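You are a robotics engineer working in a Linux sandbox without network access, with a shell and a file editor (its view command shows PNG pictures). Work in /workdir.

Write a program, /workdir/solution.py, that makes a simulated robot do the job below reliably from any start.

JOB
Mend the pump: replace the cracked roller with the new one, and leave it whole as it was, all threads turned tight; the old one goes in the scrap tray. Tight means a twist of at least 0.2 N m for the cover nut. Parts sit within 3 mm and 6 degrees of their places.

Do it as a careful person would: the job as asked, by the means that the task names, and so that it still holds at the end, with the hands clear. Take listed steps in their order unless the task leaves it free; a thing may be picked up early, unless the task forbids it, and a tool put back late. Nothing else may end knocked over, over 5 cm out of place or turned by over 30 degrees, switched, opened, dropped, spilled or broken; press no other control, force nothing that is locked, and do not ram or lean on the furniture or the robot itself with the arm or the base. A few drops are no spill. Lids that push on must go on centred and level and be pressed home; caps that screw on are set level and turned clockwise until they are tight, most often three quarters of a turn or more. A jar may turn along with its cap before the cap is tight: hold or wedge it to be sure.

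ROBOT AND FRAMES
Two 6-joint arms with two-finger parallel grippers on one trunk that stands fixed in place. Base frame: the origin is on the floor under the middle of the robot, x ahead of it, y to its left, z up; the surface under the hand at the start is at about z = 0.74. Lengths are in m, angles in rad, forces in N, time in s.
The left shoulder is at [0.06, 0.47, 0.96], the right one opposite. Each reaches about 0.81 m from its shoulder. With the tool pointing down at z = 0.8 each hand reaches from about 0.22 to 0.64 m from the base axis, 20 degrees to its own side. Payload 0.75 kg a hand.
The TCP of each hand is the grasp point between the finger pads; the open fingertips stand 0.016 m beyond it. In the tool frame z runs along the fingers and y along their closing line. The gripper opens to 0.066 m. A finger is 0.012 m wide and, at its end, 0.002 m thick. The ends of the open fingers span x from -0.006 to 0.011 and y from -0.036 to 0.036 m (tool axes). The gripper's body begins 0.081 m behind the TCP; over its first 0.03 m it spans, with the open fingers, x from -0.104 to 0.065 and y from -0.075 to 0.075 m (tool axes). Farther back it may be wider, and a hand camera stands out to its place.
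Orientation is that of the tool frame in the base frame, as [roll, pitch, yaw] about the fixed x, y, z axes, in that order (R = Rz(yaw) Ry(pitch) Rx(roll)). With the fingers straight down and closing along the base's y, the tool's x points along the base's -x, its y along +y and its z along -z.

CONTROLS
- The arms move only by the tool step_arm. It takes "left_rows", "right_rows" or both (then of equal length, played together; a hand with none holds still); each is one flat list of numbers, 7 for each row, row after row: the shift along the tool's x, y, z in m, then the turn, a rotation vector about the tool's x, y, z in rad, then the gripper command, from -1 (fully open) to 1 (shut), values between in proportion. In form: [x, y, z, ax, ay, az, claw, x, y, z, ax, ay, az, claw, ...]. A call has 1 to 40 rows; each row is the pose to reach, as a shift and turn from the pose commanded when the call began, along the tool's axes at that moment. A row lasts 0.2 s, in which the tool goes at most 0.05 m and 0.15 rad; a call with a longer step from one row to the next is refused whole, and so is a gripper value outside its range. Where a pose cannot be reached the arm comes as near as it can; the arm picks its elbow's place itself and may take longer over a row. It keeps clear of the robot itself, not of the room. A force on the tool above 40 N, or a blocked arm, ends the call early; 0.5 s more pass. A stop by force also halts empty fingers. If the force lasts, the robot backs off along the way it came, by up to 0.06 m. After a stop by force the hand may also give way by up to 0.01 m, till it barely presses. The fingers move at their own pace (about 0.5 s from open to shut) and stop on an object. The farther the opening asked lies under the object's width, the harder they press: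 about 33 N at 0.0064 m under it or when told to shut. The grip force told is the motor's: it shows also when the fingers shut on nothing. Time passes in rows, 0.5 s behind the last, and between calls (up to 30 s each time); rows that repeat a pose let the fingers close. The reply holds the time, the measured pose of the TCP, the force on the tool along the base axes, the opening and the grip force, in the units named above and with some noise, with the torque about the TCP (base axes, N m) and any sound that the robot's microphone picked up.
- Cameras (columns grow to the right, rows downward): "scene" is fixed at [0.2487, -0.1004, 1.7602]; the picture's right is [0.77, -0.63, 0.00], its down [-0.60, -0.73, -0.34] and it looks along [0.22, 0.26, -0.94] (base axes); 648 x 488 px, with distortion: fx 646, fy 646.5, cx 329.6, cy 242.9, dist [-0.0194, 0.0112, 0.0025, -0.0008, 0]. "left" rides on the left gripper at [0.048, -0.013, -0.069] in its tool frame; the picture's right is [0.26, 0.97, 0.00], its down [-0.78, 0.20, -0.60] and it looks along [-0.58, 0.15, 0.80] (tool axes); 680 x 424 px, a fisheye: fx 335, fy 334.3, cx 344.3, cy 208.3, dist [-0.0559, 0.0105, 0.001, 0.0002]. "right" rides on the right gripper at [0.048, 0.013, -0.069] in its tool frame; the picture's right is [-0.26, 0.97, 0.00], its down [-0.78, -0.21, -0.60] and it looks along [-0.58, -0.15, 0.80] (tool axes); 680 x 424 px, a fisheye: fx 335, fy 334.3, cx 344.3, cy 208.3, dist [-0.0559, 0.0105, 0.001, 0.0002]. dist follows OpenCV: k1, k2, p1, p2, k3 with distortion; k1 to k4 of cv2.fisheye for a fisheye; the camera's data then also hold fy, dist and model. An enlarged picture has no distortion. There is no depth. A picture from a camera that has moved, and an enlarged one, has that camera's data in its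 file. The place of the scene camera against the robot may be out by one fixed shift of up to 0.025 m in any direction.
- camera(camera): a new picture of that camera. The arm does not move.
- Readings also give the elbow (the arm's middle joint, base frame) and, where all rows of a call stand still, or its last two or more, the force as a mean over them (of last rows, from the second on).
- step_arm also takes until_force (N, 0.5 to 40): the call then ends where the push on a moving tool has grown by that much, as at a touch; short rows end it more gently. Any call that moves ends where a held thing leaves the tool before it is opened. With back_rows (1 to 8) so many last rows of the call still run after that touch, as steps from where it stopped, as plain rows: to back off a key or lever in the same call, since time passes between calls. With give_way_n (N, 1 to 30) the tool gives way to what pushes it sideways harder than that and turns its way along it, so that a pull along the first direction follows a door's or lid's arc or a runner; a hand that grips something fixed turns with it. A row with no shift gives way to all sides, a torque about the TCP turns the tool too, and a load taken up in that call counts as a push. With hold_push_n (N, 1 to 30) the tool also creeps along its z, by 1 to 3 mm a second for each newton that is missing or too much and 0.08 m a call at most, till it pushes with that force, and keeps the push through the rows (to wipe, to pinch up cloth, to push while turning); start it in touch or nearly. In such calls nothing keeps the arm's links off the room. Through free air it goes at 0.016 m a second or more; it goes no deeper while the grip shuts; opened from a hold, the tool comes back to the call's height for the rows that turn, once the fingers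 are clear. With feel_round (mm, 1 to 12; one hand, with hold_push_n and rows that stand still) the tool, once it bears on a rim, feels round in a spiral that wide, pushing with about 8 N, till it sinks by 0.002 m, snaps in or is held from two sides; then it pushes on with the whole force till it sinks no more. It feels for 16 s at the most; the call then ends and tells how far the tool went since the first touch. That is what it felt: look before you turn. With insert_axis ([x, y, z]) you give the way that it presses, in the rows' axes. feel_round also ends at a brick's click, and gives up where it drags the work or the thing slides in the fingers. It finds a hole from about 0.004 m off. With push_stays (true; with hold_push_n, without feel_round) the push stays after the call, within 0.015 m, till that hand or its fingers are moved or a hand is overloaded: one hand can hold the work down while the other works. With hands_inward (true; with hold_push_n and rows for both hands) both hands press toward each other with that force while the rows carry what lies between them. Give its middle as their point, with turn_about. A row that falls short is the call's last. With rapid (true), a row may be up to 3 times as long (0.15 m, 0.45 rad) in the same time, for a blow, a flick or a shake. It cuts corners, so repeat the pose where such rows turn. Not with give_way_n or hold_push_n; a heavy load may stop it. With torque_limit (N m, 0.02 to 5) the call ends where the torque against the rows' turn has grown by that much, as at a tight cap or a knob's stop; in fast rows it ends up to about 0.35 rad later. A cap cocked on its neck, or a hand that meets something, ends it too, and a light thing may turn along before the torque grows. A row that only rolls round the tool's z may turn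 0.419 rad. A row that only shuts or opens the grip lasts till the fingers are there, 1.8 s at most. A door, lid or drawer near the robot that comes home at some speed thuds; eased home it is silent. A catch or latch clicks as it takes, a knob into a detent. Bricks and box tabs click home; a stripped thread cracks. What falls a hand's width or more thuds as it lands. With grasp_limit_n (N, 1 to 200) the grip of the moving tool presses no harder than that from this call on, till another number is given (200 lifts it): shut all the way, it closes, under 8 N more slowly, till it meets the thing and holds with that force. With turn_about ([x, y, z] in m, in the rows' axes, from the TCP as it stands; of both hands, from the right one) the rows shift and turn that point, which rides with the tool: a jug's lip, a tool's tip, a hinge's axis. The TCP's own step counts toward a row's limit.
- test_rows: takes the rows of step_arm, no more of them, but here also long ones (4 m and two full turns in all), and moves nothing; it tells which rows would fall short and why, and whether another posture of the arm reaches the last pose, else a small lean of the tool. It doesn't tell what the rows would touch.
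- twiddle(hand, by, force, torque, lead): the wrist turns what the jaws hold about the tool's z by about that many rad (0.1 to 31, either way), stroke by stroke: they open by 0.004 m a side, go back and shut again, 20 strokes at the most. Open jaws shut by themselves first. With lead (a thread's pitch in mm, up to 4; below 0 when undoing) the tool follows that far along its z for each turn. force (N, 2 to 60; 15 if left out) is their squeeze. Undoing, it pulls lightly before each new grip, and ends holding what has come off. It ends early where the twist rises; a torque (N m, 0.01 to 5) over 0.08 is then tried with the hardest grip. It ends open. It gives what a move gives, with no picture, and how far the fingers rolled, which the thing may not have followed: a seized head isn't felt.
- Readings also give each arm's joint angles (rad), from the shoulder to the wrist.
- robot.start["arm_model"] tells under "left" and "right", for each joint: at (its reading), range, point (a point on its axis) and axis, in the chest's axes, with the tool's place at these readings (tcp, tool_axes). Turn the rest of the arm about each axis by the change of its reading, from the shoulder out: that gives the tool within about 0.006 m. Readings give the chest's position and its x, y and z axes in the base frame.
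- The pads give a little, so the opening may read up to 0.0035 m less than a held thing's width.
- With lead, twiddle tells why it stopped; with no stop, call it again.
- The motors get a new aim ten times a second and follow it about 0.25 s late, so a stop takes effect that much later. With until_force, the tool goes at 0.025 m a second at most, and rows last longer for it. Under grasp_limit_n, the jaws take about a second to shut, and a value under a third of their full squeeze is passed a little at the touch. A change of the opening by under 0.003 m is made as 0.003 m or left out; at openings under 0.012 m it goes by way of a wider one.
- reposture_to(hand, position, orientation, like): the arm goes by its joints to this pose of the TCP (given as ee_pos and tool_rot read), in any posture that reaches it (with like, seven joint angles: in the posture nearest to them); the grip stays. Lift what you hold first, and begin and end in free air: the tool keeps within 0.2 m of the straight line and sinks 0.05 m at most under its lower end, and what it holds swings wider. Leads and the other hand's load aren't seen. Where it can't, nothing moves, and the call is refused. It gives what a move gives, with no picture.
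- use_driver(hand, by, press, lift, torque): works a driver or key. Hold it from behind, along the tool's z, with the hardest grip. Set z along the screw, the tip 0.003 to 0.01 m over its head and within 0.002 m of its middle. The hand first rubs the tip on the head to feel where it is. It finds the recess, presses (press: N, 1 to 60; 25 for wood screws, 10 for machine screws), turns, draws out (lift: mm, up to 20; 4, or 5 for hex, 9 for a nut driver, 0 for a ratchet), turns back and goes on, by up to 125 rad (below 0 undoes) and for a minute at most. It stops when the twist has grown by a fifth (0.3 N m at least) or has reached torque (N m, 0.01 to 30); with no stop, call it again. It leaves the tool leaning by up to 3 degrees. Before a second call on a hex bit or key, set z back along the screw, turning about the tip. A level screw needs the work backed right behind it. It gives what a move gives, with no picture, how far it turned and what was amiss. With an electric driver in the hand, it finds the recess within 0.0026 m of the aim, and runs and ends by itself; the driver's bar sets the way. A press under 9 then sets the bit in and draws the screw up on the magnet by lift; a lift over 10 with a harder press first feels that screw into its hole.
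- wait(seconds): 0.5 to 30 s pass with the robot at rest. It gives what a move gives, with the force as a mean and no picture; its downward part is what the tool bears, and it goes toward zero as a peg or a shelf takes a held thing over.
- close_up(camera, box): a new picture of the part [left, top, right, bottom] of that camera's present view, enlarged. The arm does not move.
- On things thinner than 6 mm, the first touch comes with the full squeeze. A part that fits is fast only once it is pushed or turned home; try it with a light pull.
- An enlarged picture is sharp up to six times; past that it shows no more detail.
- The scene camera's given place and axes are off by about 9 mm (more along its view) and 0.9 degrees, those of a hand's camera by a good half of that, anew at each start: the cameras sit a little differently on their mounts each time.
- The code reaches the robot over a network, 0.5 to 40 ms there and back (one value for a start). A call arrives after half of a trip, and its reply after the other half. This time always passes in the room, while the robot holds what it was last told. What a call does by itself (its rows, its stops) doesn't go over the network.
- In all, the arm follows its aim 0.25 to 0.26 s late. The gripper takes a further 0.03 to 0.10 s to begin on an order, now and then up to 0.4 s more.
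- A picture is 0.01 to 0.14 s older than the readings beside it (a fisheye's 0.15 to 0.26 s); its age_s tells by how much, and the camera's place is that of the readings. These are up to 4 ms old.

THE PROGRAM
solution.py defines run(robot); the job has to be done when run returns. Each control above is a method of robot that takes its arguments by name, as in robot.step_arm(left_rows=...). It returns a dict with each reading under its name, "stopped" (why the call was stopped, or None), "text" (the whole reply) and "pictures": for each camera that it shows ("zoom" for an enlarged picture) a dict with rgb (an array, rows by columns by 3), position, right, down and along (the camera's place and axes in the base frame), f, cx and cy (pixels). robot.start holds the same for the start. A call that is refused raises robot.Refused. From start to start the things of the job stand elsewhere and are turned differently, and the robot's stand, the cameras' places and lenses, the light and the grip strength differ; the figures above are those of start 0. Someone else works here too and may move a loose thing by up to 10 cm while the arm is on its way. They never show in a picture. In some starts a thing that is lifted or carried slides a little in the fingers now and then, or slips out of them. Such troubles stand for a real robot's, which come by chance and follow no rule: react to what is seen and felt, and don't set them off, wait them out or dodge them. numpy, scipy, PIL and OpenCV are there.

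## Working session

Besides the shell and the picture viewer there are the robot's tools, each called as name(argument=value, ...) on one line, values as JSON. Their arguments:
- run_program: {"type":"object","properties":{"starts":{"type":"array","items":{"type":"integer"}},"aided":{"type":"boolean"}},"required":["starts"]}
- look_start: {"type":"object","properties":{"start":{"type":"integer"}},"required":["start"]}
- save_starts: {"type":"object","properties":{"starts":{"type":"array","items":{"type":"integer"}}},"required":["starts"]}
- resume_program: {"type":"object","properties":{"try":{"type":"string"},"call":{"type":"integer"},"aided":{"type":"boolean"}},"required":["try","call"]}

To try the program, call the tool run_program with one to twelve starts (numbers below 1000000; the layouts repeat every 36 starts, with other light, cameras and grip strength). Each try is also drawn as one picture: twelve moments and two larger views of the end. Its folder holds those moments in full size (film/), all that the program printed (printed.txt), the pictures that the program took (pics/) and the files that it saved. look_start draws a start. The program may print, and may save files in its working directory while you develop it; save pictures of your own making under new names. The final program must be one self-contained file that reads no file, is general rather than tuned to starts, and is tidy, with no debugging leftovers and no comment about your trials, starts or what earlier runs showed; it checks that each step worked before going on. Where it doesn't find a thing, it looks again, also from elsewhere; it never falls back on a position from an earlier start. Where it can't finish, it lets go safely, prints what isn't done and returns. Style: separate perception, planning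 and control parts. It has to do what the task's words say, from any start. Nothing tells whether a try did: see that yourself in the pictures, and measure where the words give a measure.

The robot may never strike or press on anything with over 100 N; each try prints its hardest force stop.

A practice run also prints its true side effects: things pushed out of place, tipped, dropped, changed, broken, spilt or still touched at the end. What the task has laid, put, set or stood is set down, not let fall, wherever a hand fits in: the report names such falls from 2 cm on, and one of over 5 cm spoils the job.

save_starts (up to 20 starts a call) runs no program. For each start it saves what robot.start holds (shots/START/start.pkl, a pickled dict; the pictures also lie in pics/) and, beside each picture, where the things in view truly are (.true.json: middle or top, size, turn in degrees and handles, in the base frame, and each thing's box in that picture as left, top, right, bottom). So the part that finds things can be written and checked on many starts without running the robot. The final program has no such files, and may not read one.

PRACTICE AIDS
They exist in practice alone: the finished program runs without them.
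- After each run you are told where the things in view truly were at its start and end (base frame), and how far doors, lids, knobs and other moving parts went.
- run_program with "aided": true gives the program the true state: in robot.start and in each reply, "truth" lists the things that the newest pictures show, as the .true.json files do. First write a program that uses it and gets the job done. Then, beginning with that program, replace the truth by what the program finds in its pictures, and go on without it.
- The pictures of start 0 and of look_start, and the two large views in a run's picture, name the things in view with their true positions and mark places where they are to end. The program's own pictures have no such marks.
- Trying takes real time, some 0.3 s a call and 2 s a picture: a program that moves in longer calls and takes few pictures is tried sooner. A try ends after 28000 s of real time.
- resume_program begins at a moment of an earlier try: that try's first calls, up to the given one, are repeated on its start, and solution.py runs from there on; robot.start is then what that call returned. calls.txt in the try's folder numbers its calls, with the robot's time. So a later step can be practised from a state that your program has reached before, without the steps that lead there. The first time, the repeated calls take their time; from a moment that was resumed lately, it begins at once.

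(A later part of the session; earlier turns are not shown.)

```bash
cd /workdir && cat src/f_plan.py src/g_arm.py
```

```text
# ============================================================================ planning

SPARE_REACH = 13 * MM
MOST_TOW, NEAR_ITS_PLACE = 75 * MM, 38 * MM
HOVER = 40 * MM
STROKE = 60 * DEG
STEEP = 38 * DEG
VIEWPOINTS = {
    "left": [(0.27, 0.17, 180), (0.42, 0.40, 90), (0.27, 0.02, 180), (0.27, 0.36, 180), (0.48, 0.22, 90),
             (0.42, 0.14, -90)],
    "right": [(0.27, -0.02, 180), (0.42, -0.12, -90), (0.27, -0.15, 180)],
}
REST = {"left": Pose((0.30, 0.42, 1.08), upright(math.pi)), "right": Pose((0.30, -0.35, 1.08), upright(math.pi))}
ROTOR = Prism("steel", 29, 82, PIN_TOP)
CLUTTER_HEIGHT = 75 * MM


def clearance(points, bodies):
    """How far each point is from the nearest body, taking these as solid down to the board."""
    least = np.full(len(points), np.inf)
    for body in bodies:
        local = body.pose.inverse()(points) / MM
        for solid in body.solids:
            if isinstance(solid, Prism):
                aside, above = solid.distance(local), local[:, 2] - solid.top
                gap = np.where((aside > 0) & (above > 0), np.hypot(aside, above), np.maximum(aside, above))
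                least = np.minimum(least, gap * MM)
    return least


def at_cells(values, points):
    """The values of a map of the bench under these points."""
    cells = np.clip(np.round((points[:, :2] - GRID[0, 0]) / CELL).astype(int), 0, np.array(values.shape) - 1)
    return values[cells[:, 0], cells[:, 1]]


def grip_pose(part, pose, heading, lean=0.0):
    """The tool's pose for holding a part that stands at pose; the hand leans about its closing line."""
    tool = Pose(pose((0, 0, part.kind.grip_level * MM)), upright(heading))
    return tool.turned(tool.R[:, 1] * lean, tool(PADS))


def end_grip(pose, heading, lean):
    """The tool's pose for holding a lying roller near one end; the other end points along the heading."""
    heading += wrap(pose.yaw + math.pi / 2 - heading, math.pi)
    tool = Pose(pose.p + rot_z(heading) @ (-10 * MM, 0, 24 * MM), upright(heading))
    return tool.turned(tool.R[:, 1] * lean, tool(PADS))


def wide_enough(part):
    return (part.kind.width + 12) * MM


def towed(pump, nut, shift):
    """The pump's pose after one of its nuts has been moved; its other end trails like a cart's axle."""
    hitch = pump(nut.seat.p * (1, 1, 0))
    drawbar = 1.8 * (hitch - pump.p)
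    return pump.turned(np.cross(drawbar, shift) * UP / (drawbar @ drawbar), hitch).shifted(shift)


class Planner:
    """Chooses poses and ways for one arm from what is known of the scene."""

    def __init__(self, arm, scene):
        self.arm, self.scene = arm, scene

    def viewpoints(self):
        return [self.within_reach(Pose((x, y, 1.05), upright(heading * DEG)))
                for x, y, heading in VIEWPOINTS[self.arm.side]]

    def inward(self, point):
        """The heading from a point to the shoulder."""
        x, y, _ = self.arm.chain.shoulder - point
        return math.atan2(y, x)

    def leaning_out(self, pose, angle, about=(0, 0, 0)):
        return pose.turned(rot_z(self.inward(pose.p)) @ (0, angle, 0), pose(about))

    def within_reach(self, pose, about=(0, 0, 0)):
        """The same place for a point of the tool, with the hand leaning as far as it must to get there."""
        poses = (self.leaning_out(pose, lean * DEG, about) for lean in np.arange(0, 45, 0.5))
        return next((pose for pose in poses if self.arm.chain.spare_reach(pose) > SPARE_REACH), pose)

    def reaches(self, pose, spare=SPARE_REACH):
        if self.arm.chain.spare_reach(pose) < spare:
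            return False
        q = wrap(self.arm.joints_for(pose, self.arm.q + wrap(pose.yaw - self.arm.pose.yaw) * ROLL))
        low, high = self.arm.chain.range.T
        margin = np.array([0.1, 0.08, 0.1, 0.1, 0.1, 0.3])
        return bool(np.all((q > low + margin) & (q < high - margin)))

    def obstacles(self, but=None):
        scene = self.scene
        return [Body([*scene.pump_solids(but), ROTOR], scene.pump), *scene.loose_bodies((BENCH,), but)]

    def hand_room(self, tool, opening, obstacles, board):
        """The least gap between the hand and the things, less what the hand may be off at that point."""
        local = hand_points(opening)
        points = tool(local)
        height = points[:, 2] - self.scene.level
        over_clutter = ~at_cells(board, points) & (local[:, 2] < -0.06)
        gaps = np.minimum(clearance(points, obstacles), np.where(over_clutter, height - CLUTTER_HEIGHT, 10 * height))
        return float(np.min(gaps - 0.04 * np.linalg.norm(local, axis=1)))

    def route(self, target):
        """Up over everything, across and straight down."""
        start, scene = self.arm.pose, self.scene
        if norm((target.p - start.p)[:2]) < 15 * MM and norm(difference(target, start)[3:]) < 12 * DEG:
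            return [target]
        held = scene.held_by(self.arm)
        hang = max(18 * MM, held.pose.p[2] + 0.1 * held.kind.radius * MM) if held else 18 * MM
        level = scene.level + scene.pump_height + 22 * MM + hang
        return [self.within_reach(pose.raised(level - pose.p[2])) for pose in (start, target)
                if pose.p[2] < level] + [target]

    def upright_grip(self, part):
        pose = self.scene.pump @ (part.pose if part.bearer == PUMP else part.seat)
        heading = pose.yaw + part.heading
        return grip_pose(part, pose, heading + math.pi * (abs(wrap(heading - self.inward(pose.p))) > 125 * DEG))

    def seat_grip(self, part):
        """The tool's pose for a part in the pump."""
        return self.within_reach(self.upright_grip(part), PADS)

    def seated(self, part):
        """The pose in which the held part is to sit in the pump, turned so that the hand has its usual heading."""
        seat = self.scene.pump @ part.seat
        turn = wrap(self.upright_grip(part).yaw - (seat @ part.pose.inverse()).yaw)
        symmetry = part.kind.symmetry
        return seat.spun(round(turn / symmetry) * symmetry if symmetry else turn)

    def grasp(self, part, pose, most_lean=24 * DEG, obstacles=None, least_room=1 * MM):
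        """The best way to take a thing that stands on the board at this pose, or None."""
        obstacles, board = obstacles or self.obstacles(part), self.scene.board()
        symmetry = part.kind.symmetry
        if symmetry:
            first = pose.yaw + part.heading
            skews = np.arange(-28, 29, 14) * DEG if part.lying else [0.0]
            turns = [(wrap(turn) + skew, skew) for turn in np.arange(0, 2 * math.pi - 0.01, symmetry) for skew in skews]
        else:
            first, turns = self.inward(pose.p), [(turn * DEG, 0.0) for turn in range(-150, 151, 6)]
        leans = [lean for lean in np.arange(-24, 25, 4) * DEG if abs(lean) <= most_lean + 1e-6]
        best, least = None, np.inf
        for cost, turn, lean in sorted((0.1 * abs(turn) + abs(skew) + 5 * abs(lean), turn, lean)
                                       for turn, skew in turns for lean in leans):
            tool = grip_pose(part, pose, first + turn, lean)
            if cost < least and self.arm.chain.spare_reach(tool) > SPARE_REACH:
                room = self.hand_room(tool, wide_enough(part), obstacles, board)
                cost += 60 * max(0.0, 8 * MM - room)
                if room > least_room and cost < least and self.reaches(tool):
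                    best, least = tool, cost
        return best

    def bare_places(self, part, obstacles, gap, radius):
        """Poses on the bare board where a thing has this gap to its neighbours, nearest to the pump first."""
        scene = self.scene
        room = ndimage.distance_transform_edt((scene.floor > 0) & scene.board()) * CELL
        skin = np.vstack([prism.skin()[::4] for prism in part.kind.prisms]) * (MM, MM, 0)
        places = cell_points(scene.level)[::3, ::3].reshape(-1, 3)
        far = np.linalg.norm((places - self.arm.chain.shoulder)[:, :2], axis=1)
        places = places[(far > 0.24) & (far < radius) & (at_cells(room, places) > 20 * MM)
                        & (clearance(places, obstacles) > gap + 10 * MM)]
        heading = part.pose.inverse().yaw if part.bearer is self.arm else part.heading
        for place in places[np.argsort(np.linalg.norm(places - scene.pump.p, axis=1))]:
            for turn in sorted(np.arange(-135, 136, 22.5) * DEG, key=abs):
                pose = Pose(place, rot_z(self.inward(place) + turn - heading))
                if at_cells(room, pose(skin)).min() > 7 * MM and clearance(pose(skin), obstacles).min() > gap:
                    yield pose
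                elif part.kind is not COVER:
                    break

    def parking(self, part, taker=None):
        """Where to set a part down so that this arm can take it again, or the other arm's planner, the taker."""
        scene, board = self.scene, self.scene.board()
        obstacles = self.obstacles(part)
        if scene.cover.bearer == PUMP and part is not scene.cover:
            obstacles.append(Body(COVER.solids, self.parking(scene.cover)))
        grip = part.pose.inverse() if part.bearer is self.arm else grip_pose(part, Pose(), part.heading)
        for gap, room, radius in ((24, 8, 0.53), (16, 5, 0.56), (10, 2, 0.63)):
            for pose in self.bare_places(part, obstacles, gap * MM, radius):
                tool = self.within_reach(pose @ grip) if taker else pose @ grip
                if (self.arm.chain.spare_reach(tool) > SPARE_REACH
                        and angle_between(tool.axis, (pose @ grip).axis) < 12 * DEG
                        and (not taker or taker.arm.chain.spare_reach(taker.leaning_out(pose @ grip, 15 * DEG)) > 0)
                        and self.hand_room(tool, wide_enough(part), obstacles, board) > room * MM
                        and self.reaches(tool) and self.leaves_way(part, pose, obstacles, taker or self, room * MM)):
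                    return tool @ grip.inverse()
        raise Mishap(f"there is no room to set down the {part.name}")

    def leaves_way(self, part, pose, obstacles, taker, room):
        """Whether a part set down here can be taken again, and the new roller as well."""
        spare = self.scene.spare
        if not taker.grasp(part, pose, 0 if taker is self else 20 * DEG, obstacles, room):
            return False
        if spare.bearer != BENCH or part is spare:
            return True
        return clearance(spare.pose.p[None], [Body(part.kind.solids, pose)])[0] > (35 + 0.5 * part.kind.height) * MM

    def turning_place(self, roller):
        """The tool's pose for laying a held roller where the hand can lean steeply toward either end of it."""
        obstacles, board = self.obstacles(roller), self.scene.board()
        for pose in self.bare_places(roller, obstacles, 40 * MM, 0.5):
            tool = pose @ roller.pose.inverse()
            tools = (tool, end_grip(pose, tool.yaw, STEEP), end_grip(pose, tool.yaw, -STEEP))
            if (all(self.hand_room(each, wide_enough(roller), obstacles, board) > 8 * MM for each in tools)
                    and all(self.reaches(each) and self.reaches(each.raised(0.18)) for each in tools)):
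                return tool
        raise Mishap(f"there is no room to stand up the {roller.name}")

    def scrap_pose(self, part):
        """The tool's pose that has the held thing on the tray's floor, or None if that is out of reach."""
        tray, obstacles, board = self.scene.tray.pose, self.obstacles(self.scene.tray), self.scene.board()
        grip, options = part.pose.inverse(), []
        for x, y in ((0, 0), (20, 0), (-20, 0), *mirrored((15, 10))):
            place = tray(np.array([x, y, TRAY_FLOOR]) * MM)
            for turn in np.arange(-120, 121, 30) * DEG:
                plumb = Pose(place, rot_z(self.inward(place) + turn - grip.yaw)) @ grip
                tool = self.within_reach(plumb)
                tilt = angle_between((tool @ part.pose).axis, UP)
                foot = (tool @ part.pose).p - UP * part.kind.radius * MM * math.sin(tilt)
                tool = tool.shifted((place - foot) * (0.5, 0.5, 1))
                if tilt < 32 * DEG and self.reaches(tool, SPARE_REACH / 2):
                    room = self.hand_room(tool, wide_enough(part), obstacles, board)
                    options.append((tilt + 0.05 * abs(turn) + 0.003 * math.hypot(x, y) - 40 * min(room, 8 * MM),
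                                    room, tool))
        options = [option for option in options if option[1] > 1 * MM]
        return min(options, key=lambda option: option[0])[2] if options else None

    def tow(self, place):
        """A nut by which to draw the pump nearer and the shift; None if the hand can stand upright on the far nut.

        The pump stays near its first place and clear of the things on the board.
        """
        scene, chain = self.scene, self.arm.chain
        near, far = scene.nuts
        if chain.spare_reach(self.upright_grip(far)) > SPARE_REACH - 7 * MM:
            return None
        room = self.hand_room(self.seat_grip(far), wide_enough(far), self.obstacles(far), scene.board())
        nut = far if room > 2 * MM else near
        way = rot_z(self.inward(scene.pose_of(nut).p))[:, 0]
        grip, rim = scene.pump.inverse() @ self.upright_grip(far), DRIVE.solids[0].skin() * (MM, MM, 0)
        things = scene.loose_bodies((BENCH,))
        gap = min(12 * MM, clearance(scene.pump(rim), things).min())
        for length in np.arange(1, MOST_TOW / MM) * MM:
            pump = towed(scene.pump, nut, length * way)
            if (chain.spare_reach(pump @ grip) > SPARE_REACH + 4 * MM or norm((pump.p - place)[:2]) > MOST_TOW
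                    or clearance(pump(rim), things).min() < gap):
                break
        return (nut, length * way) if length > 5 * MM else None


# ============================================================================ control: one arm

FULL_OPENING = 0.066
SHUT = 0.0
SHOULDER, ROLL = np.eye(6)[[1, 5]]


class Arm:
    """Moves one hand to true poses, making up for the friction of its joints."""
    FRICTION = np.array([1.8, 12.5, 4.0, 0.8, 0.7, 1.0]) * 1e-3
    CAUTION = np.array([20.0, 20.0, 30.0, 10.0, 15.0, 40.0]) * 1e-3

    def __init__(self, robot, side, calibration):
        self.robot, self.side, self.calibration = robot, side, calibration
        self.chain = calibration.chains[side]
        self.ways, self.grip = np.zeros(6), FULL_OPENING
        self.read(robot.start)
        self.aim = self.q.copy()

    def read(self, reply):
        def value(name):
            return np.array(reply[f"{self.side}_{name}"], float)

        self.reply = reply
        self.read_pose = Pose(value("ee_pos"), Rotation.from_euler("xyz", value("tool_rot")).as_matrix())
        self.q = self.chain.inverse(self.read_pose, value("joint angles")[self.chain.used])
        self.opening, self.squeeze = float(value("gripper_width")), float(value("gripper_force"))
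        self.force, self.torque = value("ft_force"), value("ft_torque")

    @property
    def pose(self):
        return self.calibration.tool(self.side, self.q)

    def joints_for(self, pose, near=None):
        """The joint readings at which the tool truly has this pose."""
        near = self.q if near is None else near
        true = self.chain.inverse(pose, near + self.calibration.joint_errors(self.side, near))
        return true - self.calibration.joint_errors(self.side, true)

    def send(self, aims, grips=None, may_stop=False, **options):
        """Play joint aims as rows and tell whether they ran to the end. After a stop the aim is where the arm rests."""
        origin = self.chain.forward(self.aim)[0].inverse()
        grips = [self.grip] * len(aims) if grips is None else grips
        rows = []
        for aim, grip in zip(aims, grips):
            step = origin @ self.chain.forward(aim)[0]
            rows += [*step.p, *rotvec(step.R), np.clip(1 - 2 * grip / FULL_OPENING, -1, 1)]
        reply = self.robot.step_arm(**{f"{self.side}_rows": [round(float(x), 6) for x in rows]}, **options)
        self.read(reply)
        stopped = reply["stopped"] or ("out of reach" if "out of reach" in reply["text"] else None)
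        self.aim, self.grip = (self.q if stopped else aims[-1]).copy(), grips[-1]
        if stopped and not may_stop:
            raise Mishap(stopped)
        return not stopped

    def line(self, target, step):
        """Joint readings along a straight line to the target, eased in and out.

        The wrist rolls the way that stays inside its range.
        """
        start, q = self.pose, self.q
        tilt = rotvec(swing(start.axis, target.axis))
        tilted = Pose(target.p, rot(tilt) @ start.R)
        roll = wrap(self.joints_for(target)[5]) - self.joints_for(tilted)[5]
        count = max(1, math.ceil(max(norm(target.p - start.p) / step, math.hypot(norm(tilt), roll) / 0.13)))
        weights = np.ones(count) if count < 3 else np.concatenate([[0.5], np.ones(count - 1), [0.5]])
        path = []
        for part in np.cumsum(weights) / weights.sum():
            q = self.joints_for(Pose(start.p + part * (target.p - start.p), rot(part * tilt) @ start.R), q)
            path.append(q + part * roll * ROLL)
        return path

    def against_friction(self, path):
        """Aims that lead each joint by its friction the way that it has to go."""
        turning_point, aims = self.q, []
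        for q in path:
            ahead = (q - turning_point) * self.ways > 0
            going = ahead | (np.abs(q - turning_point) > 0.7e-3)
            self.ways = np.where(going, np.sign(q - turning_point), self.ways)
            turning_point = np.where(going, q, turning_point)
            aims.append(q + self.ways * self.FRICTION)
        return aims

    def follow(self, path, rest=1, free=True):
        """Go along a path. In free air, further rows are reckoned from where the joints have come to rest."""
        aims = self.against_friction(path)
        aims = [*self.steps_to(aims[0])[:-1], *aims, *aims[-1:] * rest]
        for first in range(0, len(aims), 40):
            self.send(aims[first:first + 40])
        if free and rest:
            self.aim = self.q + self.ways * self.FRICTION

    def steps_to(self, aim):
        gap = difference(self.chain.forward(aim)[0], self.chain.forward(self.aim)[0])
        count = math.ceil(max(norm(gap[:3]) / 0.03, norm(gap[3:]) / 0.14, 1))
        return list(np.linspace(self.aim, aim, count + 1)[1:])

    def move(self, target, step=0.03, rest=2, free=True):
        self.follow(self.line(target, step), rest, free)

    def settle(self, target, within=0.6 * MM, height=1.5 * MM, patience=4):
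        """Go to a pose and correct till the readings agree with it; after some tries, less will do."""
        change = difference(target, self.pose)
        if norm(change[:3]) > 5 * MM or norm(change[3:]) > 2 * DEG:
            self.move(target, 0.012)
        scale = 1 / np.array([within, within, height, 0.8 * DEG, 0.8 * DEG, 0.8 * DEG])
        for allowed in (*np.ones(patience), *np.geomspace(1.2, 4.5, 8)):
            miss = difference(target, self.pose) * scale
            if max(norm(miss[:2]), abs(miss[2]), norm(miss[3:])) < allowed:
                return
            slopes = self.chain.forward(self.q)[1] * scale[:, None]
            change = np.linalg.solve(slopes.T @ slopes + np.diag(self.CAUTION ** -2), slopes.T @ miss)
            self.follow([self.q + 0.85 * change])
        raise Mishap("the hand does not get to its place")

    def swung(self, q, height):
        """These joint readings, with the hand so much higher by a turn of the shoulder alone."""
        return q + SHOULDER * height / self.chain.forward(q)[1][2, 1]

    def sink(self, depth):
        """Lower the hand by the shoulder alone, so that its way does not depend on which joints stick."""
        rows = max(1, math.ceil(depth / (2.5 * MM)))
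        self.follow(np.linspace(self.q, self.swung(self.q, -depth), rows + 1)[1:], free=False)

    def drag(self, shift):
        """Pull a heavy thing sideways; the aim goes on ahead for as long as the hand stays behind."""
        goal, ahead, way = self.pose.p + shift, self.pose, unit(shift)
        while (goal - self.pose.p) @ way > 1 * MM and norm(ahead.p - self.pose.p) < 45 * MM:
            ahead = ahead.shifted(4 * MM * way)
            if not self.send(self.against_friction([self.joints_for(ahead)]), may_stop=True):
                return

    def slack(self):
        """The aim at which no joint pushes either way."""
        self.ways = np.zeros(6)
        return self.q

    def set_grip(self, opening, rows=1):
        self.send([self.aim] * rows, [opening] * rows)

    def let_go(self, opening):
        """Take the strain off, then open."""
        aims = self.steps_to(self.slack())
        self.send(aims + aims[-1:] * 3, [self.grip] * (len(aims) + 1) + [opening] * 2, may_stop=True)
        if self.opening < opening - 3 * MM:
            self.set_grip(opening, 3)
```

```bash
cd /workdir && cat dev/t37.py dev/inj.py dev/x.py dev/wrap.py dev/off.py; cat build.py sm.sh lg.sh
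```

```text
import off
from off import *
off.LOGF=open('/dev/null','w')
for run,n in (('027_start91',4),('027_start91',5),('028_start91',4),('028_start91',3)):
    j,sc=replay(run,n);p=sc.spare;p.bearer=None
    ch=Chart(sc.view,sc.level,sc.hiders(p))
    for kind in (ROLLER,ROLLER.lying):
        out=[]
        for score,pose in ch.match(kind,sc.board()-1.,count=3):
            p.kind=kind;DEV['fits']=[];ok=sc.see_resting(p,pose);p.bearer=None;f=max(DEV['fits'],key=lambda f:f.count)
            out.append('%.2f %s %s %.2f/%d'%(score,(sc.pump.inverse()(pose.p)[:2]*1000).round(),ok,f.share,f.count))
        print(run,n,'lying' if kind is not ROLLER else 'up',' | '.join(out))
# fault injection: drop named parts once, right after they have been lifted
DROPS=DEV.setdefault('drops',{})
def inject(cls,name):
    f=getattr(cls,name)
    def g(s,part,*a,**k):
        r=f(s,part,*a,**k)
        how=DROPS.pop((name,part.name),None)
        if how:
            height,lean=how;T=s.arm.pose.raised(height*MM);s.arm.move(T,.02)
            if lean: s.arm.move(T.turned(T.R[:,1]*lean*DEG,T(PADS)),.02)
            log('INJECT drop',part.name);s.arm.set_grip(.05,4);raise Mishap('injected drop')
        return r
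    setattr(cls,name,g)
inject(Hand,'take_from_bench');inject(Hand,'take_from_pump')
DEV.update(resume='026_start91',first=8,last=9)
DROPS['take_from_bench','new roller']=(25,40)
import pickle,time,traceback,io,os
np.set_printoptions(precision=1,suppress=True,linewidth=200)
LOGF=None;DEV=dict(job=None,n=0,truth=None,depth=0,sends=[])
def log(*a):
    global LOGF
    LOGF=LOGF or open('log.txt','w')
    print(' '*DEV['depth']+' '.join(map(str,a)),file=LOGF,flush=True)
KINDS={k:v for k,v in list(globals().items()) if isinstance(v,Kind)}
KINDS.update({k+'.lying':v.lying for k,v in KINDS.items() if v.lying})
CLASSES={k:v for k,v in list(globals().items()) if isinstance(v,type) and v.__module__==Pose.__module__}
class Pk(pickle.Pickler):
    def persistent_id(s,o):
        if o is DEV.get('robot'): return 'robot'
        if isinstance(o,View): return 'none'
        if isinstance(o,dict) and 'text' in o and 'time_s' in o: return 'reply'
        if isinstance(o,Kind): return [k for k,v in KINDS.items() if v is o][0]
        if isinstance(o,type) and CLASSES.get(o.__name__) is o: return o.__name__
class Un(pickle.Unpickler):
    def persistent_load(s,k): return {'robot':DEV.get('robot'),'none':None,'reply':{'time_s':0}}.get(k) if k in('robot','none','reply') else KINDS.get(k) or globals()[k]
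def _red(s,o):
    if CLASSES.get(type(o).__name__) is type(o) and not isinstance(o,(Kind,View)):
        import copyreg
        return copyreg._reconstructor,(type(o),object,None),o.__dict__
    return NotImplemented
Pk.reducer_override=_red
def dumps(o):
    b=io.BytesIO();Pk(b).dump(o);return b.getvalue()
def loads(b):
    o=Un(io.BytesIO(b)).load()
    for p in (o[0] if isinstance(o,tuple) else o).scene.parts: p.__dict__.setdefault('standing',p.kind)
    return o
def nm(a):
    if isinstance(a,Part): return a.name+('' if a.kind is a.standing else '(lying)')
    if isinstance(a,tuple): return ' '.join(map(nm,a))
    if isinstance(a,Pose): return str(a.p*1000)
    if isinstance(a,np.ndarray): return str(a*1000)
    if isinstance(a,float): return '%.4f'%a
    if isinstance(a,(int,str,bool,np.bool_)) or a is None: return str(a)
    return '.'
def now(): return max(h.arm.reply['time_s'] for h in (DEV['job'].left,DEV['job'].right))
def true_pump():
    p=[a for a in DEV['truth'] or [] if a['name']=='pump drive']
    if p: DEV['tp']=Pose(p[0]['centre'][:2]+[.75],rot_z(p[0]['yaw']*DEG))
    return DEV.get('tp')
def truth_of(part):
    sc=DEV['job'].scene
    if not DEV['truth'] or not true_pump() or part.bearer is None or not sc.pump or isinstance(part.bearer,Part): return ''
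    n={'cover':'pump cover','new roller':'roller'}.get(part.name,'cover nut' if part.kind is NUT else part.name)
    c=[a for a in DEV['truth'] if a['name']==n and 'centre' in a]
    if not c: return ''
    e=sc.pump.inverse()@sc.pose_of(part);T=DEV['tp'].inverse()
    a=min(c,key=lambda a:norm(T(a['centre'])-e.p));p=T(a['centre'])-UP*a['size'][2]/2
    return 'TRUE %s y%d t%d | est %s y%d t%.1f'%((p*1000).round(0),wrap(a['yaw']*DEG-DEV['tp'].yaw)/DEG,a['tilt'],e.p*1000,e.yaw/DEG,angle_between(e.axis,UP)/DEG)
def traced(cls,names,result=False):
    for n in names.split():
        def make(f,n):
            def g(s,*a,**k):
                if not result: log('>',n,*map(nm,a),'t=%.0f'%now())
                DEV['depth']+=1;t=time.process_time()
                try: r=f(s,*a,**k)
                finally: DEV['depth']-=1
                if result: log('=',n,*map(nm,a),'->',nm(r),*(['cpu %.1f'%(time.process_time()-t)] if time.process_time()-t>2 else []),*([truth_of(a[0])] if a and isinstance(a[0],Part) else []))
                return r
            return g
        setattr(cls,n,make(getattr(cls,n),n))
_fit=fit_body
def fit_body(body,*a,**k):
    f=_fit(body,*a,**k);DEV.setdefault('fits',[]).append(f);return f
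def fitinfo(f,change=True): return '%.2f/%d'%(f.share,f.count)+(' d%s %s'%(f.change[:3]*1000,f.change[3:]/DEG) if change else '')
_fp=Scene.fit_part
def _fit_part(s,*a):
    DEV['fits']=[];r=_fp(s,*a);log('. fit',a[0].name,fitinfo(max(DEV['fits'],key=lambda f:f.count)));return r
Scene.fit_part=_fit_part
_look=Scene.look
def _l(s,arm,aside=None):
    DEV['n']+=1;DEV['fits']=[];before=dumps((DEV['job'],aside,arm))
    rob=s.robot;got={}
    class Tap:
        def camera(_,camera): got.update(rob.camera(camera=camera));DEV['truth']=got.get('truth',DEV['truth']);return got
    s.robot=Tap()
    try: r=_look(s,arm,aside)
    finally: s.robot=rob
    if DEV['n']==1: log(list(got))
    pic=dict(got['pictures'][arm.side]);pic['rgb']=cv2.imencode('.png',np.asarray(pic['rgb'],np.uint8))[1]
    if DEV.get('record',True): pickle.dump(dict(job=before,reply={**arm.reply,'truth':DEV['truth'],'pictures':{arm.side:pic}}),open('look%03d.pkl'%DEV['n'],'wb'))
    log('# look',DEV['n'],r,len(DEV['fits']),*[fitinfo(max(DEV['fits'],key=lambda f:f.count))] if DEV['fits'] else []);return r
Scene.look=_l
_send=Arm.send
def _s(s,aims,*a,**k):
    try: return _send(s,aims,*a,**k)
    finally:
        r=s.reply;DEV['sends'].append((s.side,r['time_s'],s.aim,s.q,s.force,s.torque,0*s.ways,s.ways,s.opening));DEV['truth']=r.get('truth',DEV['truth'])
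        if r['stopped'] or r.get('heard') or 'out of reach' in r['text']: log('! t=%.1f'%r['time_s'],r['stopped'],r.get('heard'),'out of reach' in r['text'],'w %.1f'%(s.opening*1000),'F',s.force)
Arm.send=_s
_settle=Arm.settle
def _st(s,T,*a,**k):
    t=s.reply['time_s']
    try: return _settle(s,T,*a,**k)
    finally:
        d=difference(s.pose,T)
        if norm(d[:2])>k.get('within',.6*MM) or DEV.get('all'): log('~ settle %.0fs'%(s.reply['time_s']-t),d[:3]*1000,d[3:]/DEG)
Arm.settle=_st
_move=Arm.move
def _mv(s,T,step=.03,rest=2,free=True):
    _move(s,T,step,rest,free)
    if step<=.003: log('v off',(s.pose.p-T.p)*1000,'z %.1f'%((s.pose.p[2]-DEV['job'].scene.pump.p[2])*1000),'F',s.force,'w %.1f'%(s.opening*1000))
Arm.move=_mv
_sk=Arm.sink
def _sink(s,d):
    a=s.pose;_sk(s,d);log('v sink %.1f'%(d*1000),(s.pose.p-a.p)*1000,'z %.1f'%((s.pose.p[2]-DEV['job'].scene.pump.p[2])*1000),'F',s.force)
Arm.sink=_sink
_dr=Arm.drag
def _drag(s,d):
    a=s.pose;n=len(DEV['sends']);_dr(s,d);log('v drag',d*1000,(s.pose.p-a.p)*1000,'steps',len(DEV['sends'])-n,'F',[int(norm(x[4])) for x in DEV['sends'][n:]],'tilt %.1f'%(angle_between(s.pose.axis,a.axis)/DEG))
Arm.drag=_drag
_tw=Hand.twist_after
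def _twist(s,t):
    r=_tw(s,t);DEV.setdefault('tw',[]).append(r);return r
Hand.twist_after=_twist
_wr=Hand.wring
def _wring(s,idle):
    DEV['tw']=[];r=_wr(s,idle);log('twists idle %.3f'%idle,' '.join('%d'%(100*(t-idle)) for t in DEV['tw']));return r
Hand.wring=_wring
traced(Hand,'search take_from_pump take_from_bench set_down park put_in_pump unscrew run_down tighten tow_pump draw_off stand_up find get_clear')
traced(Hand,'wring nut_height offset_from_seat hold lower',True)
traced(Scene,'see_on_bench see_in_hand see_rollers see_scrap',True)
traced(Planner,'parking tow scrap_pose turning_place',True)
_sm=Scene.see_mount
def _m(s,arm,e):
    r=_sm(s,arm,e);log('mount %.2f'%r[0]);return r
Scene.see_mount=_m
_steps=Job.steps
def _stp(s):
    def mk(i,name,f):
        def g():
            open('step%02d.pkl'%i,'wb').write(dumps(s)) if not os.path.exists('step%02d.pkl'%i) else 0
            log('STEP',i,name,'t=%.1f'%now())
            try: return f()
            except Exception as e: log('MISHAP',repr(e),'t=%.0f'%now());raise
        return name,g
    return [mk(i,*x) for i,x in enumerate(_steps(s))][DEV.get('first',0):DEV.get('last',99)]
Job.steps=_stp
def run(robot):
    DEV['robot']=robot;DEV['truth']=robot.start.get('truth')
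    try:
        if DEV.get('resume'):
            job=loads(open('/workdir/runs/%s/step%02d.pkl'%(DEV['resume'],DEV['first']),'rb').read())
            for h in (job.left,job.right): h.arm.read(robot.start)
        else: job=Job(robot)
        DEV['job']=job;job.run();log('END t=%.0f'%now())
    except Exception: log(traceback.format_exc());print('CRASH')
    pickle.dump(DEV['sends'],open('sends.pkl','wb'))
import glob,pickle,sys,os
for _f in sorted(glob.glob('/workdir/src/*.py'))+['/workdir/dev/viz.py','/workdir/dev/wrap.py']:
    exec(compile(open(_f).read(),_f,'exec'))
from lay import truth
LOGF=sys.stdout;DEV['record']=False
class Fake:
    Refused=KeyError
    def __init__(s,reply): s.start=s.reply=reply
    def camera(s,camera): return s.reply
def at_start(s):
    st=pickle.load(open(f'/workdir/shots/{s}/start.pkl','rb'));DEV['robot']=Fake(st);j=DEV['job']=Job(DEV['robot']);return j,st
def replay(run,n,look=True):
    d=pickle.load(open(glob.glob('/workdir/runs/%s*/look%03d.pkl'%(run,n))[0],'rb'));r=d['reply']
    for p in r['pictures'].values(): p['rgb']=cv2.imdecode(p['rgb'],-1)
    DEV['robot']=Fake(r);j,aside,arm=loads(d['job']);DEV['job']=j
    if look: j.scene.look(arm,aside)
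    return j,j.scene
def show(sc,scale=1,crop=None):
    H=sc.hiders();return overlay(sc.view,H[1:],H[:1],scale,crop)
import glob,sys
src=''.join(open(f).read() for f in sorted(glob.glob('/workdir/src/*.py')))
for f in sys.argv[1:]: src+='\n\n'+open(f).read()
open('/workdir/solution.py','w').write(src)
compile(src,'solution.py','exec')
#!/bin/bash
# compact summary of a run call: sm.sh NNN
for d in /workdir/runs/$1_start*; do echo "== $(basename $d) $(tail -1 $d/log.txt | cut -c1-80)"; awk '/^STEP/{s=$2} /MISHAP|Traceback|Error|lower.*False|see_in_hand.*False|! t=/&&!/torque grew| pop | snap /{sub(/^ +/,"");sub(/; the commanded pose is now the measured one/,"");print "  ["s"] L"NR" "substr($0,1,150)} /= wring/{w=w" "$5} END{print "  wring"w}' $d/log.txt; done
#!/bin/bash
# compact log of a run: lg.sh NNN [from pattern]
d=$(ls -d /workdir/runs/$1* | head -1); sed -n "/${2:-STEP}/,\$p" $d/log.txt | grep -v '\. fit\|# look\|v off\|v sink\|twists\|~ settle' | cut -c1-160 | head -${3:-60}
```

```bash
cd /workdir && cat src/b_shapes.py | sed -n 1,330p
```

```text
# ============================================================================ shapes of the things

COLOURS = {
    "board": (65, 100, 135), "white": (200, 197, 182), "dark": (62, 62, 62), "black": (42, 42, 42),
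    "red": (150, 55, 50), "steel": (140, 148, 152), "roller": (172, 172, 166), "brown": (100, 72, 48),
    "yellow": (170, 135, 15), "tube": (170, 160, 130), "hole": (25, 25, 25), "unknown": (0, 0, 0),
    "glass": (0, 0, 0),
}
MATERIALS = list(COLOURS)
PALETTE = np.array([COLOURS[name] for name in MATERIALS], float)


@dataclass(frozen=True)
class Prism:
    """An upright prism with round corners (a cylinder where half is zero), in mm."""
    colour: str
    radius: float
    bottom: float
    top: float
    at: tuple = (0.0, 0.0)
    half: tuple = (0.0, 0.0)
    fillet: float = 0.0
    bore: float = 0.0
    weight: float = 1.0
    spacing: float = 2.0

    def moved(self, x, y, z):
        return replace(self, at=(self.at[0] + x, self.at[1] + y), bottom=self.bottom + z, top=self.top + z)

    def distance(self, points):
        """How far points lie outside the cross-section."""
        x, y = (np.abs(points[:, k] - self.at[k]) - self.half[k] for k in (0, 1))
        return np.hypot(np.maximum(x, 0), np.maximum(y, 0)) + np.minimum(np.maximum(x, y), 0) - self.radius

    def skin(self):
        flat = self.outline(self.radius)[0]
        return np.vstack([np.column_stack([flat, np.full(len(flat), z)]) for z in (self.bottom, self.top)])

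    def outline(self, radius):
        """Points round the cross-section, and their outward normals."""
        a, b = self.half
        count = max(5, int(self.radius * math.pi / 2 / self.spacing))
        points, normals = [], []
        for k, corner in enumerate(np.array([(a, b), (-a, b), (-a, -b), (a, -b)])):
            angles = (k + (np.arange(count) + 0.5) / count) * math.pi / 2
            arc = np.column_stack([np.cos(angles), np.sin(angles)])
            points.append(corner + radius * arc)
            normals.append(arc)
            side = np.round([-math.sin(k * math.pi / 2), math.cos(k * math.pi / 2)])
            steps = np.arange(self.spacing / 2, 2 * (b if k % 2 else a), self.spacing)
            points.append(corner + radius * side + np.outer(steps, [-side[1], side[0]]))
            normals.append(np.tile(side, (len(steps), 1)))
        return np.vstack(points) + self.at, np.vstack(normals)

    def edges(self, eye):
        """The outer contour as seen from eye: points and outward normals."""
        points, normals = [], []
        flat, out = self.outline(self.radius - self.fillet)
        for level, sign in ((self.top - self.fillet, 1), (self.bottom + self.fillet, -1)):
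            across = np.sum((eye[:2] - flat) * out, axis=1)
            along = sign * (eye[2] - level)
            spread = np.arccos(np.clip(self.fillet / np.hypot(across, along), -1, 1))
            for side in (1, -1):
                phi = wrap(np.arctan2(along, across) + side * spread)
                ok = (phi >= 0) & (phi <= math.pi / 2)
                n = np.column_stack([out[ok] * np.cos(phi[ok])[:, None], sign * np.sin(phi[ok])])
                points.append(np.column_stack([flat[ok], np.full(ok.sum(), level)]) + self.fillet * n)
                normals.append(n)
        levels = np.arange(self.bottom + self.fillet + 0.75, self.top - self.fillet - 0.5, self.spacing)
        for signs in np.array([(1, 1), (-1, 1), (-1, -1), (1, -1)]):
            centre = signs * self.half + self.at
            to_eye = eye[:2] - centre
            if norm(to_eye) > self.radius:
                for side in (1, -1):
                    phi = math.atan2(to_eye[1], to_eye[0]) + side * math.acos(self.radius / norm(to_eye))
                    n = np.array([math.cos(phi), math.sin(phi), 0.0])
                    if np.all(n[:2] * signs >= 0):
                        points.append(np.append(centre, 0) + self.radius * n + np.outer(levels, UP))
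                        normals.append(np.tile(n, (len(levels), 1)))
        return np.vstack(points), np.vstack(normals)

    def hit(self, eye, rays):
        """How far along each ray it is first met (inf if never)."""
        start = eye - (*self.at, (self.top + self.bottom) / 2)
        size = np.array([self.half[0] + self.radius, self.half[1] + self.radius, (self.top - self.bottom) / 2])
        size = size - 0.15 * self.fillet
        safe = np.where(np.abs(rays) < 1e-9, 1e-9, rays)
        first, second = (-size - start) / safe, (size - start) / safe
        enter, leave = np.minimum(first, second).max(axis=1), np.maximum(first, second).min(axis=1)
        if self.half == (0.0, 0.0):
            a = np.sum(safe[:, :2] ** 2, axis=1)
            middle = -(safe[:, :2] @ start[:2]) / a
            gap = start[:2] @ start[:2] / a - middle ** 2
            width = np.sqrt(np.maximum(self.radius ** 2 / a - gap, 0))
            enter, leave = np.maximum(enter, middle - width), np.minimum(leave, middle + width)
            width = np.sqrt(np.maximum(self.bore ** 2 / a - gap, 0))
            enter = np.where(np.abs(enter - middle) < width, middle + width, enter)
        return np.where((enter < leave) & (enter > 0), enter, np.inf)


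@dataclass(frozen=True)
class Barrel:
    """An upright cylinder laid on its side, along y."""
    prism: Prism
    weight: float = 1.0

    @property
    def colour(self):
        return self.prism.colour

    @property
    def pose(self):
        return Pose((0, -self.prism.top / 2, self.prism.radius), rot((-math.pi / 2, 0, 0)))

    def edges(self, eye):
        points, normals = self.prism.edges(self.pose.inverse()(eye))
        return self.pose(points), normals @ self.pose.R.T

    def hit(self, eye, rays):
        return self.prism.hit(self.pose.inverse()(eye), rays @ self.pose.R)


class Hull:
    """A convex solid, in mm, that only hides things."""
    colour, weight = "unknown", 0.0

    def __init__(self, corners):
        self.corners = np.array(corners, float)
        self.planes = np.unique(ConvexHull(corners).equations.round(6), axis=0)

    def skin(self):
        return np.linspace(self.corners[:, None], self.corners, 12).reshape(-1, 3)

    def hit(self, eye, rays):
        slope = rays @ self.planes[:, :3].T
        slope = np.where(np.abs(slope) < 1e-9, 1e-9, slope)
        t = -(self.planes[:, :3] @ eye + self.planes[:, 3]) / slope
        enter = np.where(slope < 0, t, -np.inf).max(axis=1)
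        leave = np.where(slope > 0, t, np.inf).min(axis=1)
        return np.where((enter < leave) & (leave > 0), np.maximum(enter, 0), np.inf)


@dataclass(frozen=True)
class Ridge:
    """A straight contour, in mm, with the solid on the side away from outward."""
    start: tuple
    end: tuple
    outward: tuple
    colour: str = "black"
    weight: float = 1.0
    spacing: float = 0.7

    def edges(self, eye):
        start, end = np.array(self.start, float), np.array(self.end, float)
        points = np.linspace(start, end, max(6, int(norm(end - start) / self.spacing)))[1:-1]
        n = unit(np.cross(end - start, eye - points))
        return points, n * np.sign(n @ self.outward)[:, None]

    def hit(self, eye, rays):
        return np.full(len(rays), np.inf)


@dataclass(frozen=True)
class Rim:
    """A level circle, in mm, that is lighter (shade 1) or darker (shade -1) inside than outside."""
    radius: float
    level: float
    shade: int
    at: tuple = (0.0, 0.0)
    near_side_only: bool = False
    colour: str = "hole"
    weight: float = 0.45

    def moved(self, x, y, z):
        return replace(self, at=(self.at[0] + x, self.at[1] + y), level=self.level + z)

    def edges(self, eye):
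        out = circle(1.0, int(6 * self.radius))
        points = np.column_stack([self.radius * out + self.at, np.full(len(out), self.level)])
        out = np.column_stack([out, np.zeros(len(out))])
        n = unit(np.cross(np.cross(UP, out), eye - points))
        n *= np.sign(np.sum(n * out, axis=1))[:, None]
        shown = (np.sum(unit(eye - points) * out, axis=1) > 0.1) | (not self.near_side_only)
        return points[shown], n[shown]

    def hit(self, eye, rays):
        return np.full(len(rays), np.inf)


@dataclass
class Body:
    """Solids that move together; the pose is in m."""
    solids: list
    pose: Pose = field(default_factory=Pose)


@dataclass(frozen=True)
class Probe:
    """Points, in mm, that show a tint (sign 1) or do not (sign -1) at one of some heights."""
    tint: str
    sign: int
    heights: tuple
    points: np.ndarray


@dataclass(frozen=True, eq=False)
class Kind:
    """What a thing looks like and how it is held. Its origin is the middle of its foot; sizes in mm."""
    solids: list
    probes: list
    symmetry: float = 0.0
    width: float = 0.0
    grip_level: float = 0.0
    lying: "Kind" = None

    @property
    def prisms(self):
        return [solid for solid in self.solids if isinstance(solid, Prism)]

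    @property
    def radius(self):
        return max(norm(np.abs(solid.at) + solid.half) + solid.radius for solid in self.prisms)

    @property
    def height(self):
        return max(solid.top for solid in self.prisms)


def mirrored(*points):
    return np.array([(sx * x, sy * y) for x, y in points for sx in (1, -1) for sy in (1, -1)], float)


def disc_probes(tint, inner, outer, top):
    return [Probe(tint, 1, (top,), np.vstack([circle(radius, 12) for radius in inner])),
            Probe("board", 1, (top,), circle(outer, 16))]


def roller_kind(colour, tint):
    body = Prism(colour, 11, 0, 30, spacing=1)
    lying = Kind([Barrel(body), Prism("glass", 1, 0, 22, half=(10, 14), weight=0)],
                 [Probe(tint, 1, (18,), mirrored((2, 3), (2, 10), (6, 3), (6, 10))),
                  Probe("board", 1, (0, 11, 22), mirrored((3, 20), (8, 20), (16, 4), (16, 12)))],
                 symmetry=math.pi, width=21, grip_level=20)
    return Kind([body, Rim(4.3, 30, -1), Rim(11, 30, 1, near_side_only=True)],
                disc_probes(tint, (7.5,), 16, 30), width=21, grip_level=34, lying=lying)


STUD_X, STUD_TOP, PIN_TOP, SHAFT_TOP = 82.0, 112.0, 119.0, 143.0
PINS = circle(25.0, 3, 270 * DEG)

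DRIVE = Kind(
    [Prism("white", 6, 3, 75, half=(99, 64), fillet=6, spacing=3), Prism("dark", 52.9, 75, 94.8, bore=42),
     Prism("dark", 0.01, 0, 15, at=(0, -70), half=(103, 1.5), weight=0),
     Ridge((-94, -70.3, 64.5), (94, -70.3, 64.5), (0, 0, 1), "dark", weight=0.3, spacing=3),
     Prism("tube", 41, 75, 88, bore=36.5, weight=0), Prism("steel", 36, 75, 82, weight=0),
     Prism("steel", 4, 82, SHAFT_TOP, weight=0),
     *(solid for side in (1, -1) for solid in (
         Prism("dark", 0.01, 75, 94, at=(side * 62, 0), half=(12, 7.87)),
         Prism("dark", 11.9, 75, 94.8, at=(side * STUD_X, 0)),
         Prism("steel", 3, 95, STUD_TOP, at=(side * STUD_X, 0), weight=0),
         Prism("tube", 3, 82, 88, at=(side * 39, 54), half=(0, 20), weight=0)))],
    [Probe("light", 1, (75,), mirrored((92, 57), (92, 35), (65, 57), (70, 40), (30, 60))),
     Probe("dark", 1, (95,), np.vstack([mirrored((82, 5), (66, 0)), circle(48, 12)])),
     Probe("board", 1, (0, 75), mirrored((118, 20), (118, 60), (95, 83), (55, 83), (20, 83)))],
    symmetry=math.pi)
NUT = Kind([Prism("black", 12.72, 4.6, 15.3, spacing=1), Prism("black", 8, 0, 4.6, weight=0)],
           disc_probes("dark", (8,), 18, 15), width=24, grip_level=22.5)
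CAP = Kind([Prism("red", 11.9, 0, 16.2, fillet=1.5, spacing=1)],
           disc_probes("red", (3, 8), 17, 16), width=23, grip_level=19)
PLATE = Kind([Prism("steel", 33, 0, 4, spacing=1.5), Prism("steel", 11, 4, 21, weight=0), Rim(4.7, 21, -1),
              *(Rim(4, 4, -1, tuple(pin)) for pin in PINS)],
             disc_probes("light", (17, 28), 39, 4), symmetry=120 * DEG, width=21, grip_level=23)
COVER = Kind([Prism("black", 3.1, 61.2, 79.2, half=(16.76, 3.83), fillet=3.1, spacing=1),
              Prism("glass", 47, 5, 61, weight=0),
              *(Prism("glass", 53 - abs(x) / 2, 0, 5, at=(x, 0), weight=0) for x in (-82, -55, -28, 0, 28, 55, 82))],
             [Probe("dark", 1, (78,), mirrored((3, 3), (9, 3), (15, 3))),
              Probe("dark", -1, (61, 79), mirrored((26, 3), (5, 13), (16, 13)))],
             symmetry=math.pi, width=13, grip_level=83)
ROLLER = roller_kind("roller", "light")
CRACKED_ROLLER = roller_kind("brown", "brown")
TRAY = Kind([Prism("yellow", 8, 0, 26, half=(42, 32))],
            [Probe("yellow", 1, (4, 26), mirrored((44, 12), (44, 32), (25, 34), (8, 34), (20, 20))),
             Probe("yellow", -1, (0, 26), mirrored((57, 12), (57, 32), (38, 47), (12, 47)))],
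            symmetry=math.pi)
TRAY_FLOOR = 4.0


def finger_ridges(opening):
    """The contours of the two fingertips, in the tool frame."""
    y = opening / MM / 2 - 0.07
    return [ridge for s in (1, -1) for ridge in (
        Ridge((8.24, s * y, 16), (-0.69, s * y, 16), (0, -s, 1)),
        Ridge((-1.55, s * (y + 0.1), 15), (-9.76, s * (y + 2.3), -8), (-1, -s, 0)),
        Ridge((8.94, s * (y + 2.33), 15), (12.34, s * (y + 9.59), -2), (1, s * 0.2, 1)))]


def finger_hulls(opening, margin=0.8):
    """The room that the two fingers take up, in the tool frame."""
    y, m = opening / MM / 2, margin
    tip = [(x, dy, 16 + m) for x in (-1.2 - m, 8.7 + m) for dy in (-m, 2 + m)]
    waist = [(x, dy, -32) for x in (-19 - m, 18.4 + m) for dy in (4.5 - m, 22.7 + m)]
    root = [(x, dy, z) for x in (-28, 32) for dy in (6, 32) for z in (-38, -75)]
    return [Hull([(x, s * (y + dy), z) for x, dy, z in corners])
            for s in (1, -1) for corners in (tip + waist, waist + root)]


@cache
def hand_points(opening):
    """Points on the fingers, the gripper's body, its camera and the wrist, in the tool frame (m)."""
    depths, points = (0, 25, 45, 55, 70), []
    for depth in range(0, 81, 8):
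        near, far, thick = (np.interp(depth, depths, sizes) for sizes in (
            (9, 14, 18, 23, 28), (-1, -10, -19.5, -23, -28), (2, 13, 22, 25.5, 27)))
        points += [(x, s * (opening / MM / 2 + y), 16 - depth) for x in np.linspace(far, near, 5)
                   for y in (0.096 * depth, thick) for s in (1, -1)]
    for xs, half_width, z in (((-32, 32), 75, -72), ((-104, -40), 28, -95), ((40, 65), 24, -61)):
        ys = np.linspace(-half_width, half_width, half_width // 6)
        points += [(x, y, z) for x in np.linspace(*xs, 6) for y in ys]
    points += [(*xy, z) for xy in circle(55, 10) for z in (-130, -165, -200, -235)]
    return np.array(points) * MM
```

```bash
cd /workdir/dev && timeout 500 python3 t37.py; cat t13.py
```

```text
027_start91 4 up 0.55 [164. -94.] False 0.41/79 | 0.48 [ 244. -101.] False 0.40/81 | 0.38 [ 60. 204.] False 0.36/40
027_start91 4 lying 0.73 [ 43. 217.] False 0.40/51 | 0.69 [ 22. 219.] False 0.48/60 | 0.68 [-278.   61.] False 0.41/41
027_start91 5 up 0.62 [ 27. 110.] False 0.39/72 | 0.40 [-234.  -61.] False 0.25/43 | 0.47 [126. 213.] False 0.31/31
027_start91 5 lying 1.00 [ 33. 110.] True 0.73/92 | 0.99 [287.  19.] False 0.33/42 | 0.99 [290.  52.] False 0.32/40
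028_start91 4 up 0.52 [ 244. -101.] False 0.42/82 | 0.47 [163. -94.] False 0.41/75 | 0.40 [295.   3.] False 0.19/28
028_start91 4 lying 0.74 [ 37. 218.] True 0.39/49 | 0.70 [-286.  -28.] False 0.37/46 | 0.68 [-279.   46.] False 0.33/41
028_start91 3 up 0.61 [ 244. -101.] False 0.46/89 | 0.46 [163. -94.] False 0.40/79 | 0.41 [295.   3.] False 0.19/21
028_start91 3 lying 0.72 [ 36. 218.] False 0.30/38 | 0.66 [-278.   67.] False 0.40/41 | 0.68 [-281.   26.] False 0.37/46
exec(open('/workdir/dev/off.py').read())
LOGF=open('/dev/null','w')
for s in range(36):
    j,st=at_start(s);sc=j.scene;arm=j.left.arm;g=truth(s);p=st['pictures']['left']
    m,f=fit_mount([View(p,arm.read_pose.inverse()@camera_pose(p))],.066);sc.calibration.mounts['left']=m
    t0=time.time();ok=sc.look(arm);fi=sorted(round(f.share*100) for f in DEV['fits'])[::-1][:7]
    if not ok: print(s,'NO PUMP',fi);continue
    t=g('pump drive')[0];TP=Pose(t['centre'][:2]+[.75],rot_z(t['yaw']*DEG));out=[]
    for part,tr in ((sc.spare,[t for t in g('roller') if t['centre'][2]<0.8]),(sc.tray,g('scrap tray'))):
        r=sc.see_on_bench(part);out.append((part.name[:5],fitinfo(DEV['fits'][-1],False),(sc.pump.inverse()(part.pose.p)-TP.inverse()(tr[0]['centre']))[:2]*1000 if r and tr else r))
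    print(s,fi,(sc.pump.p-TP.p)*1000,*out,'%.1fs'%(time.time()-t0))
```

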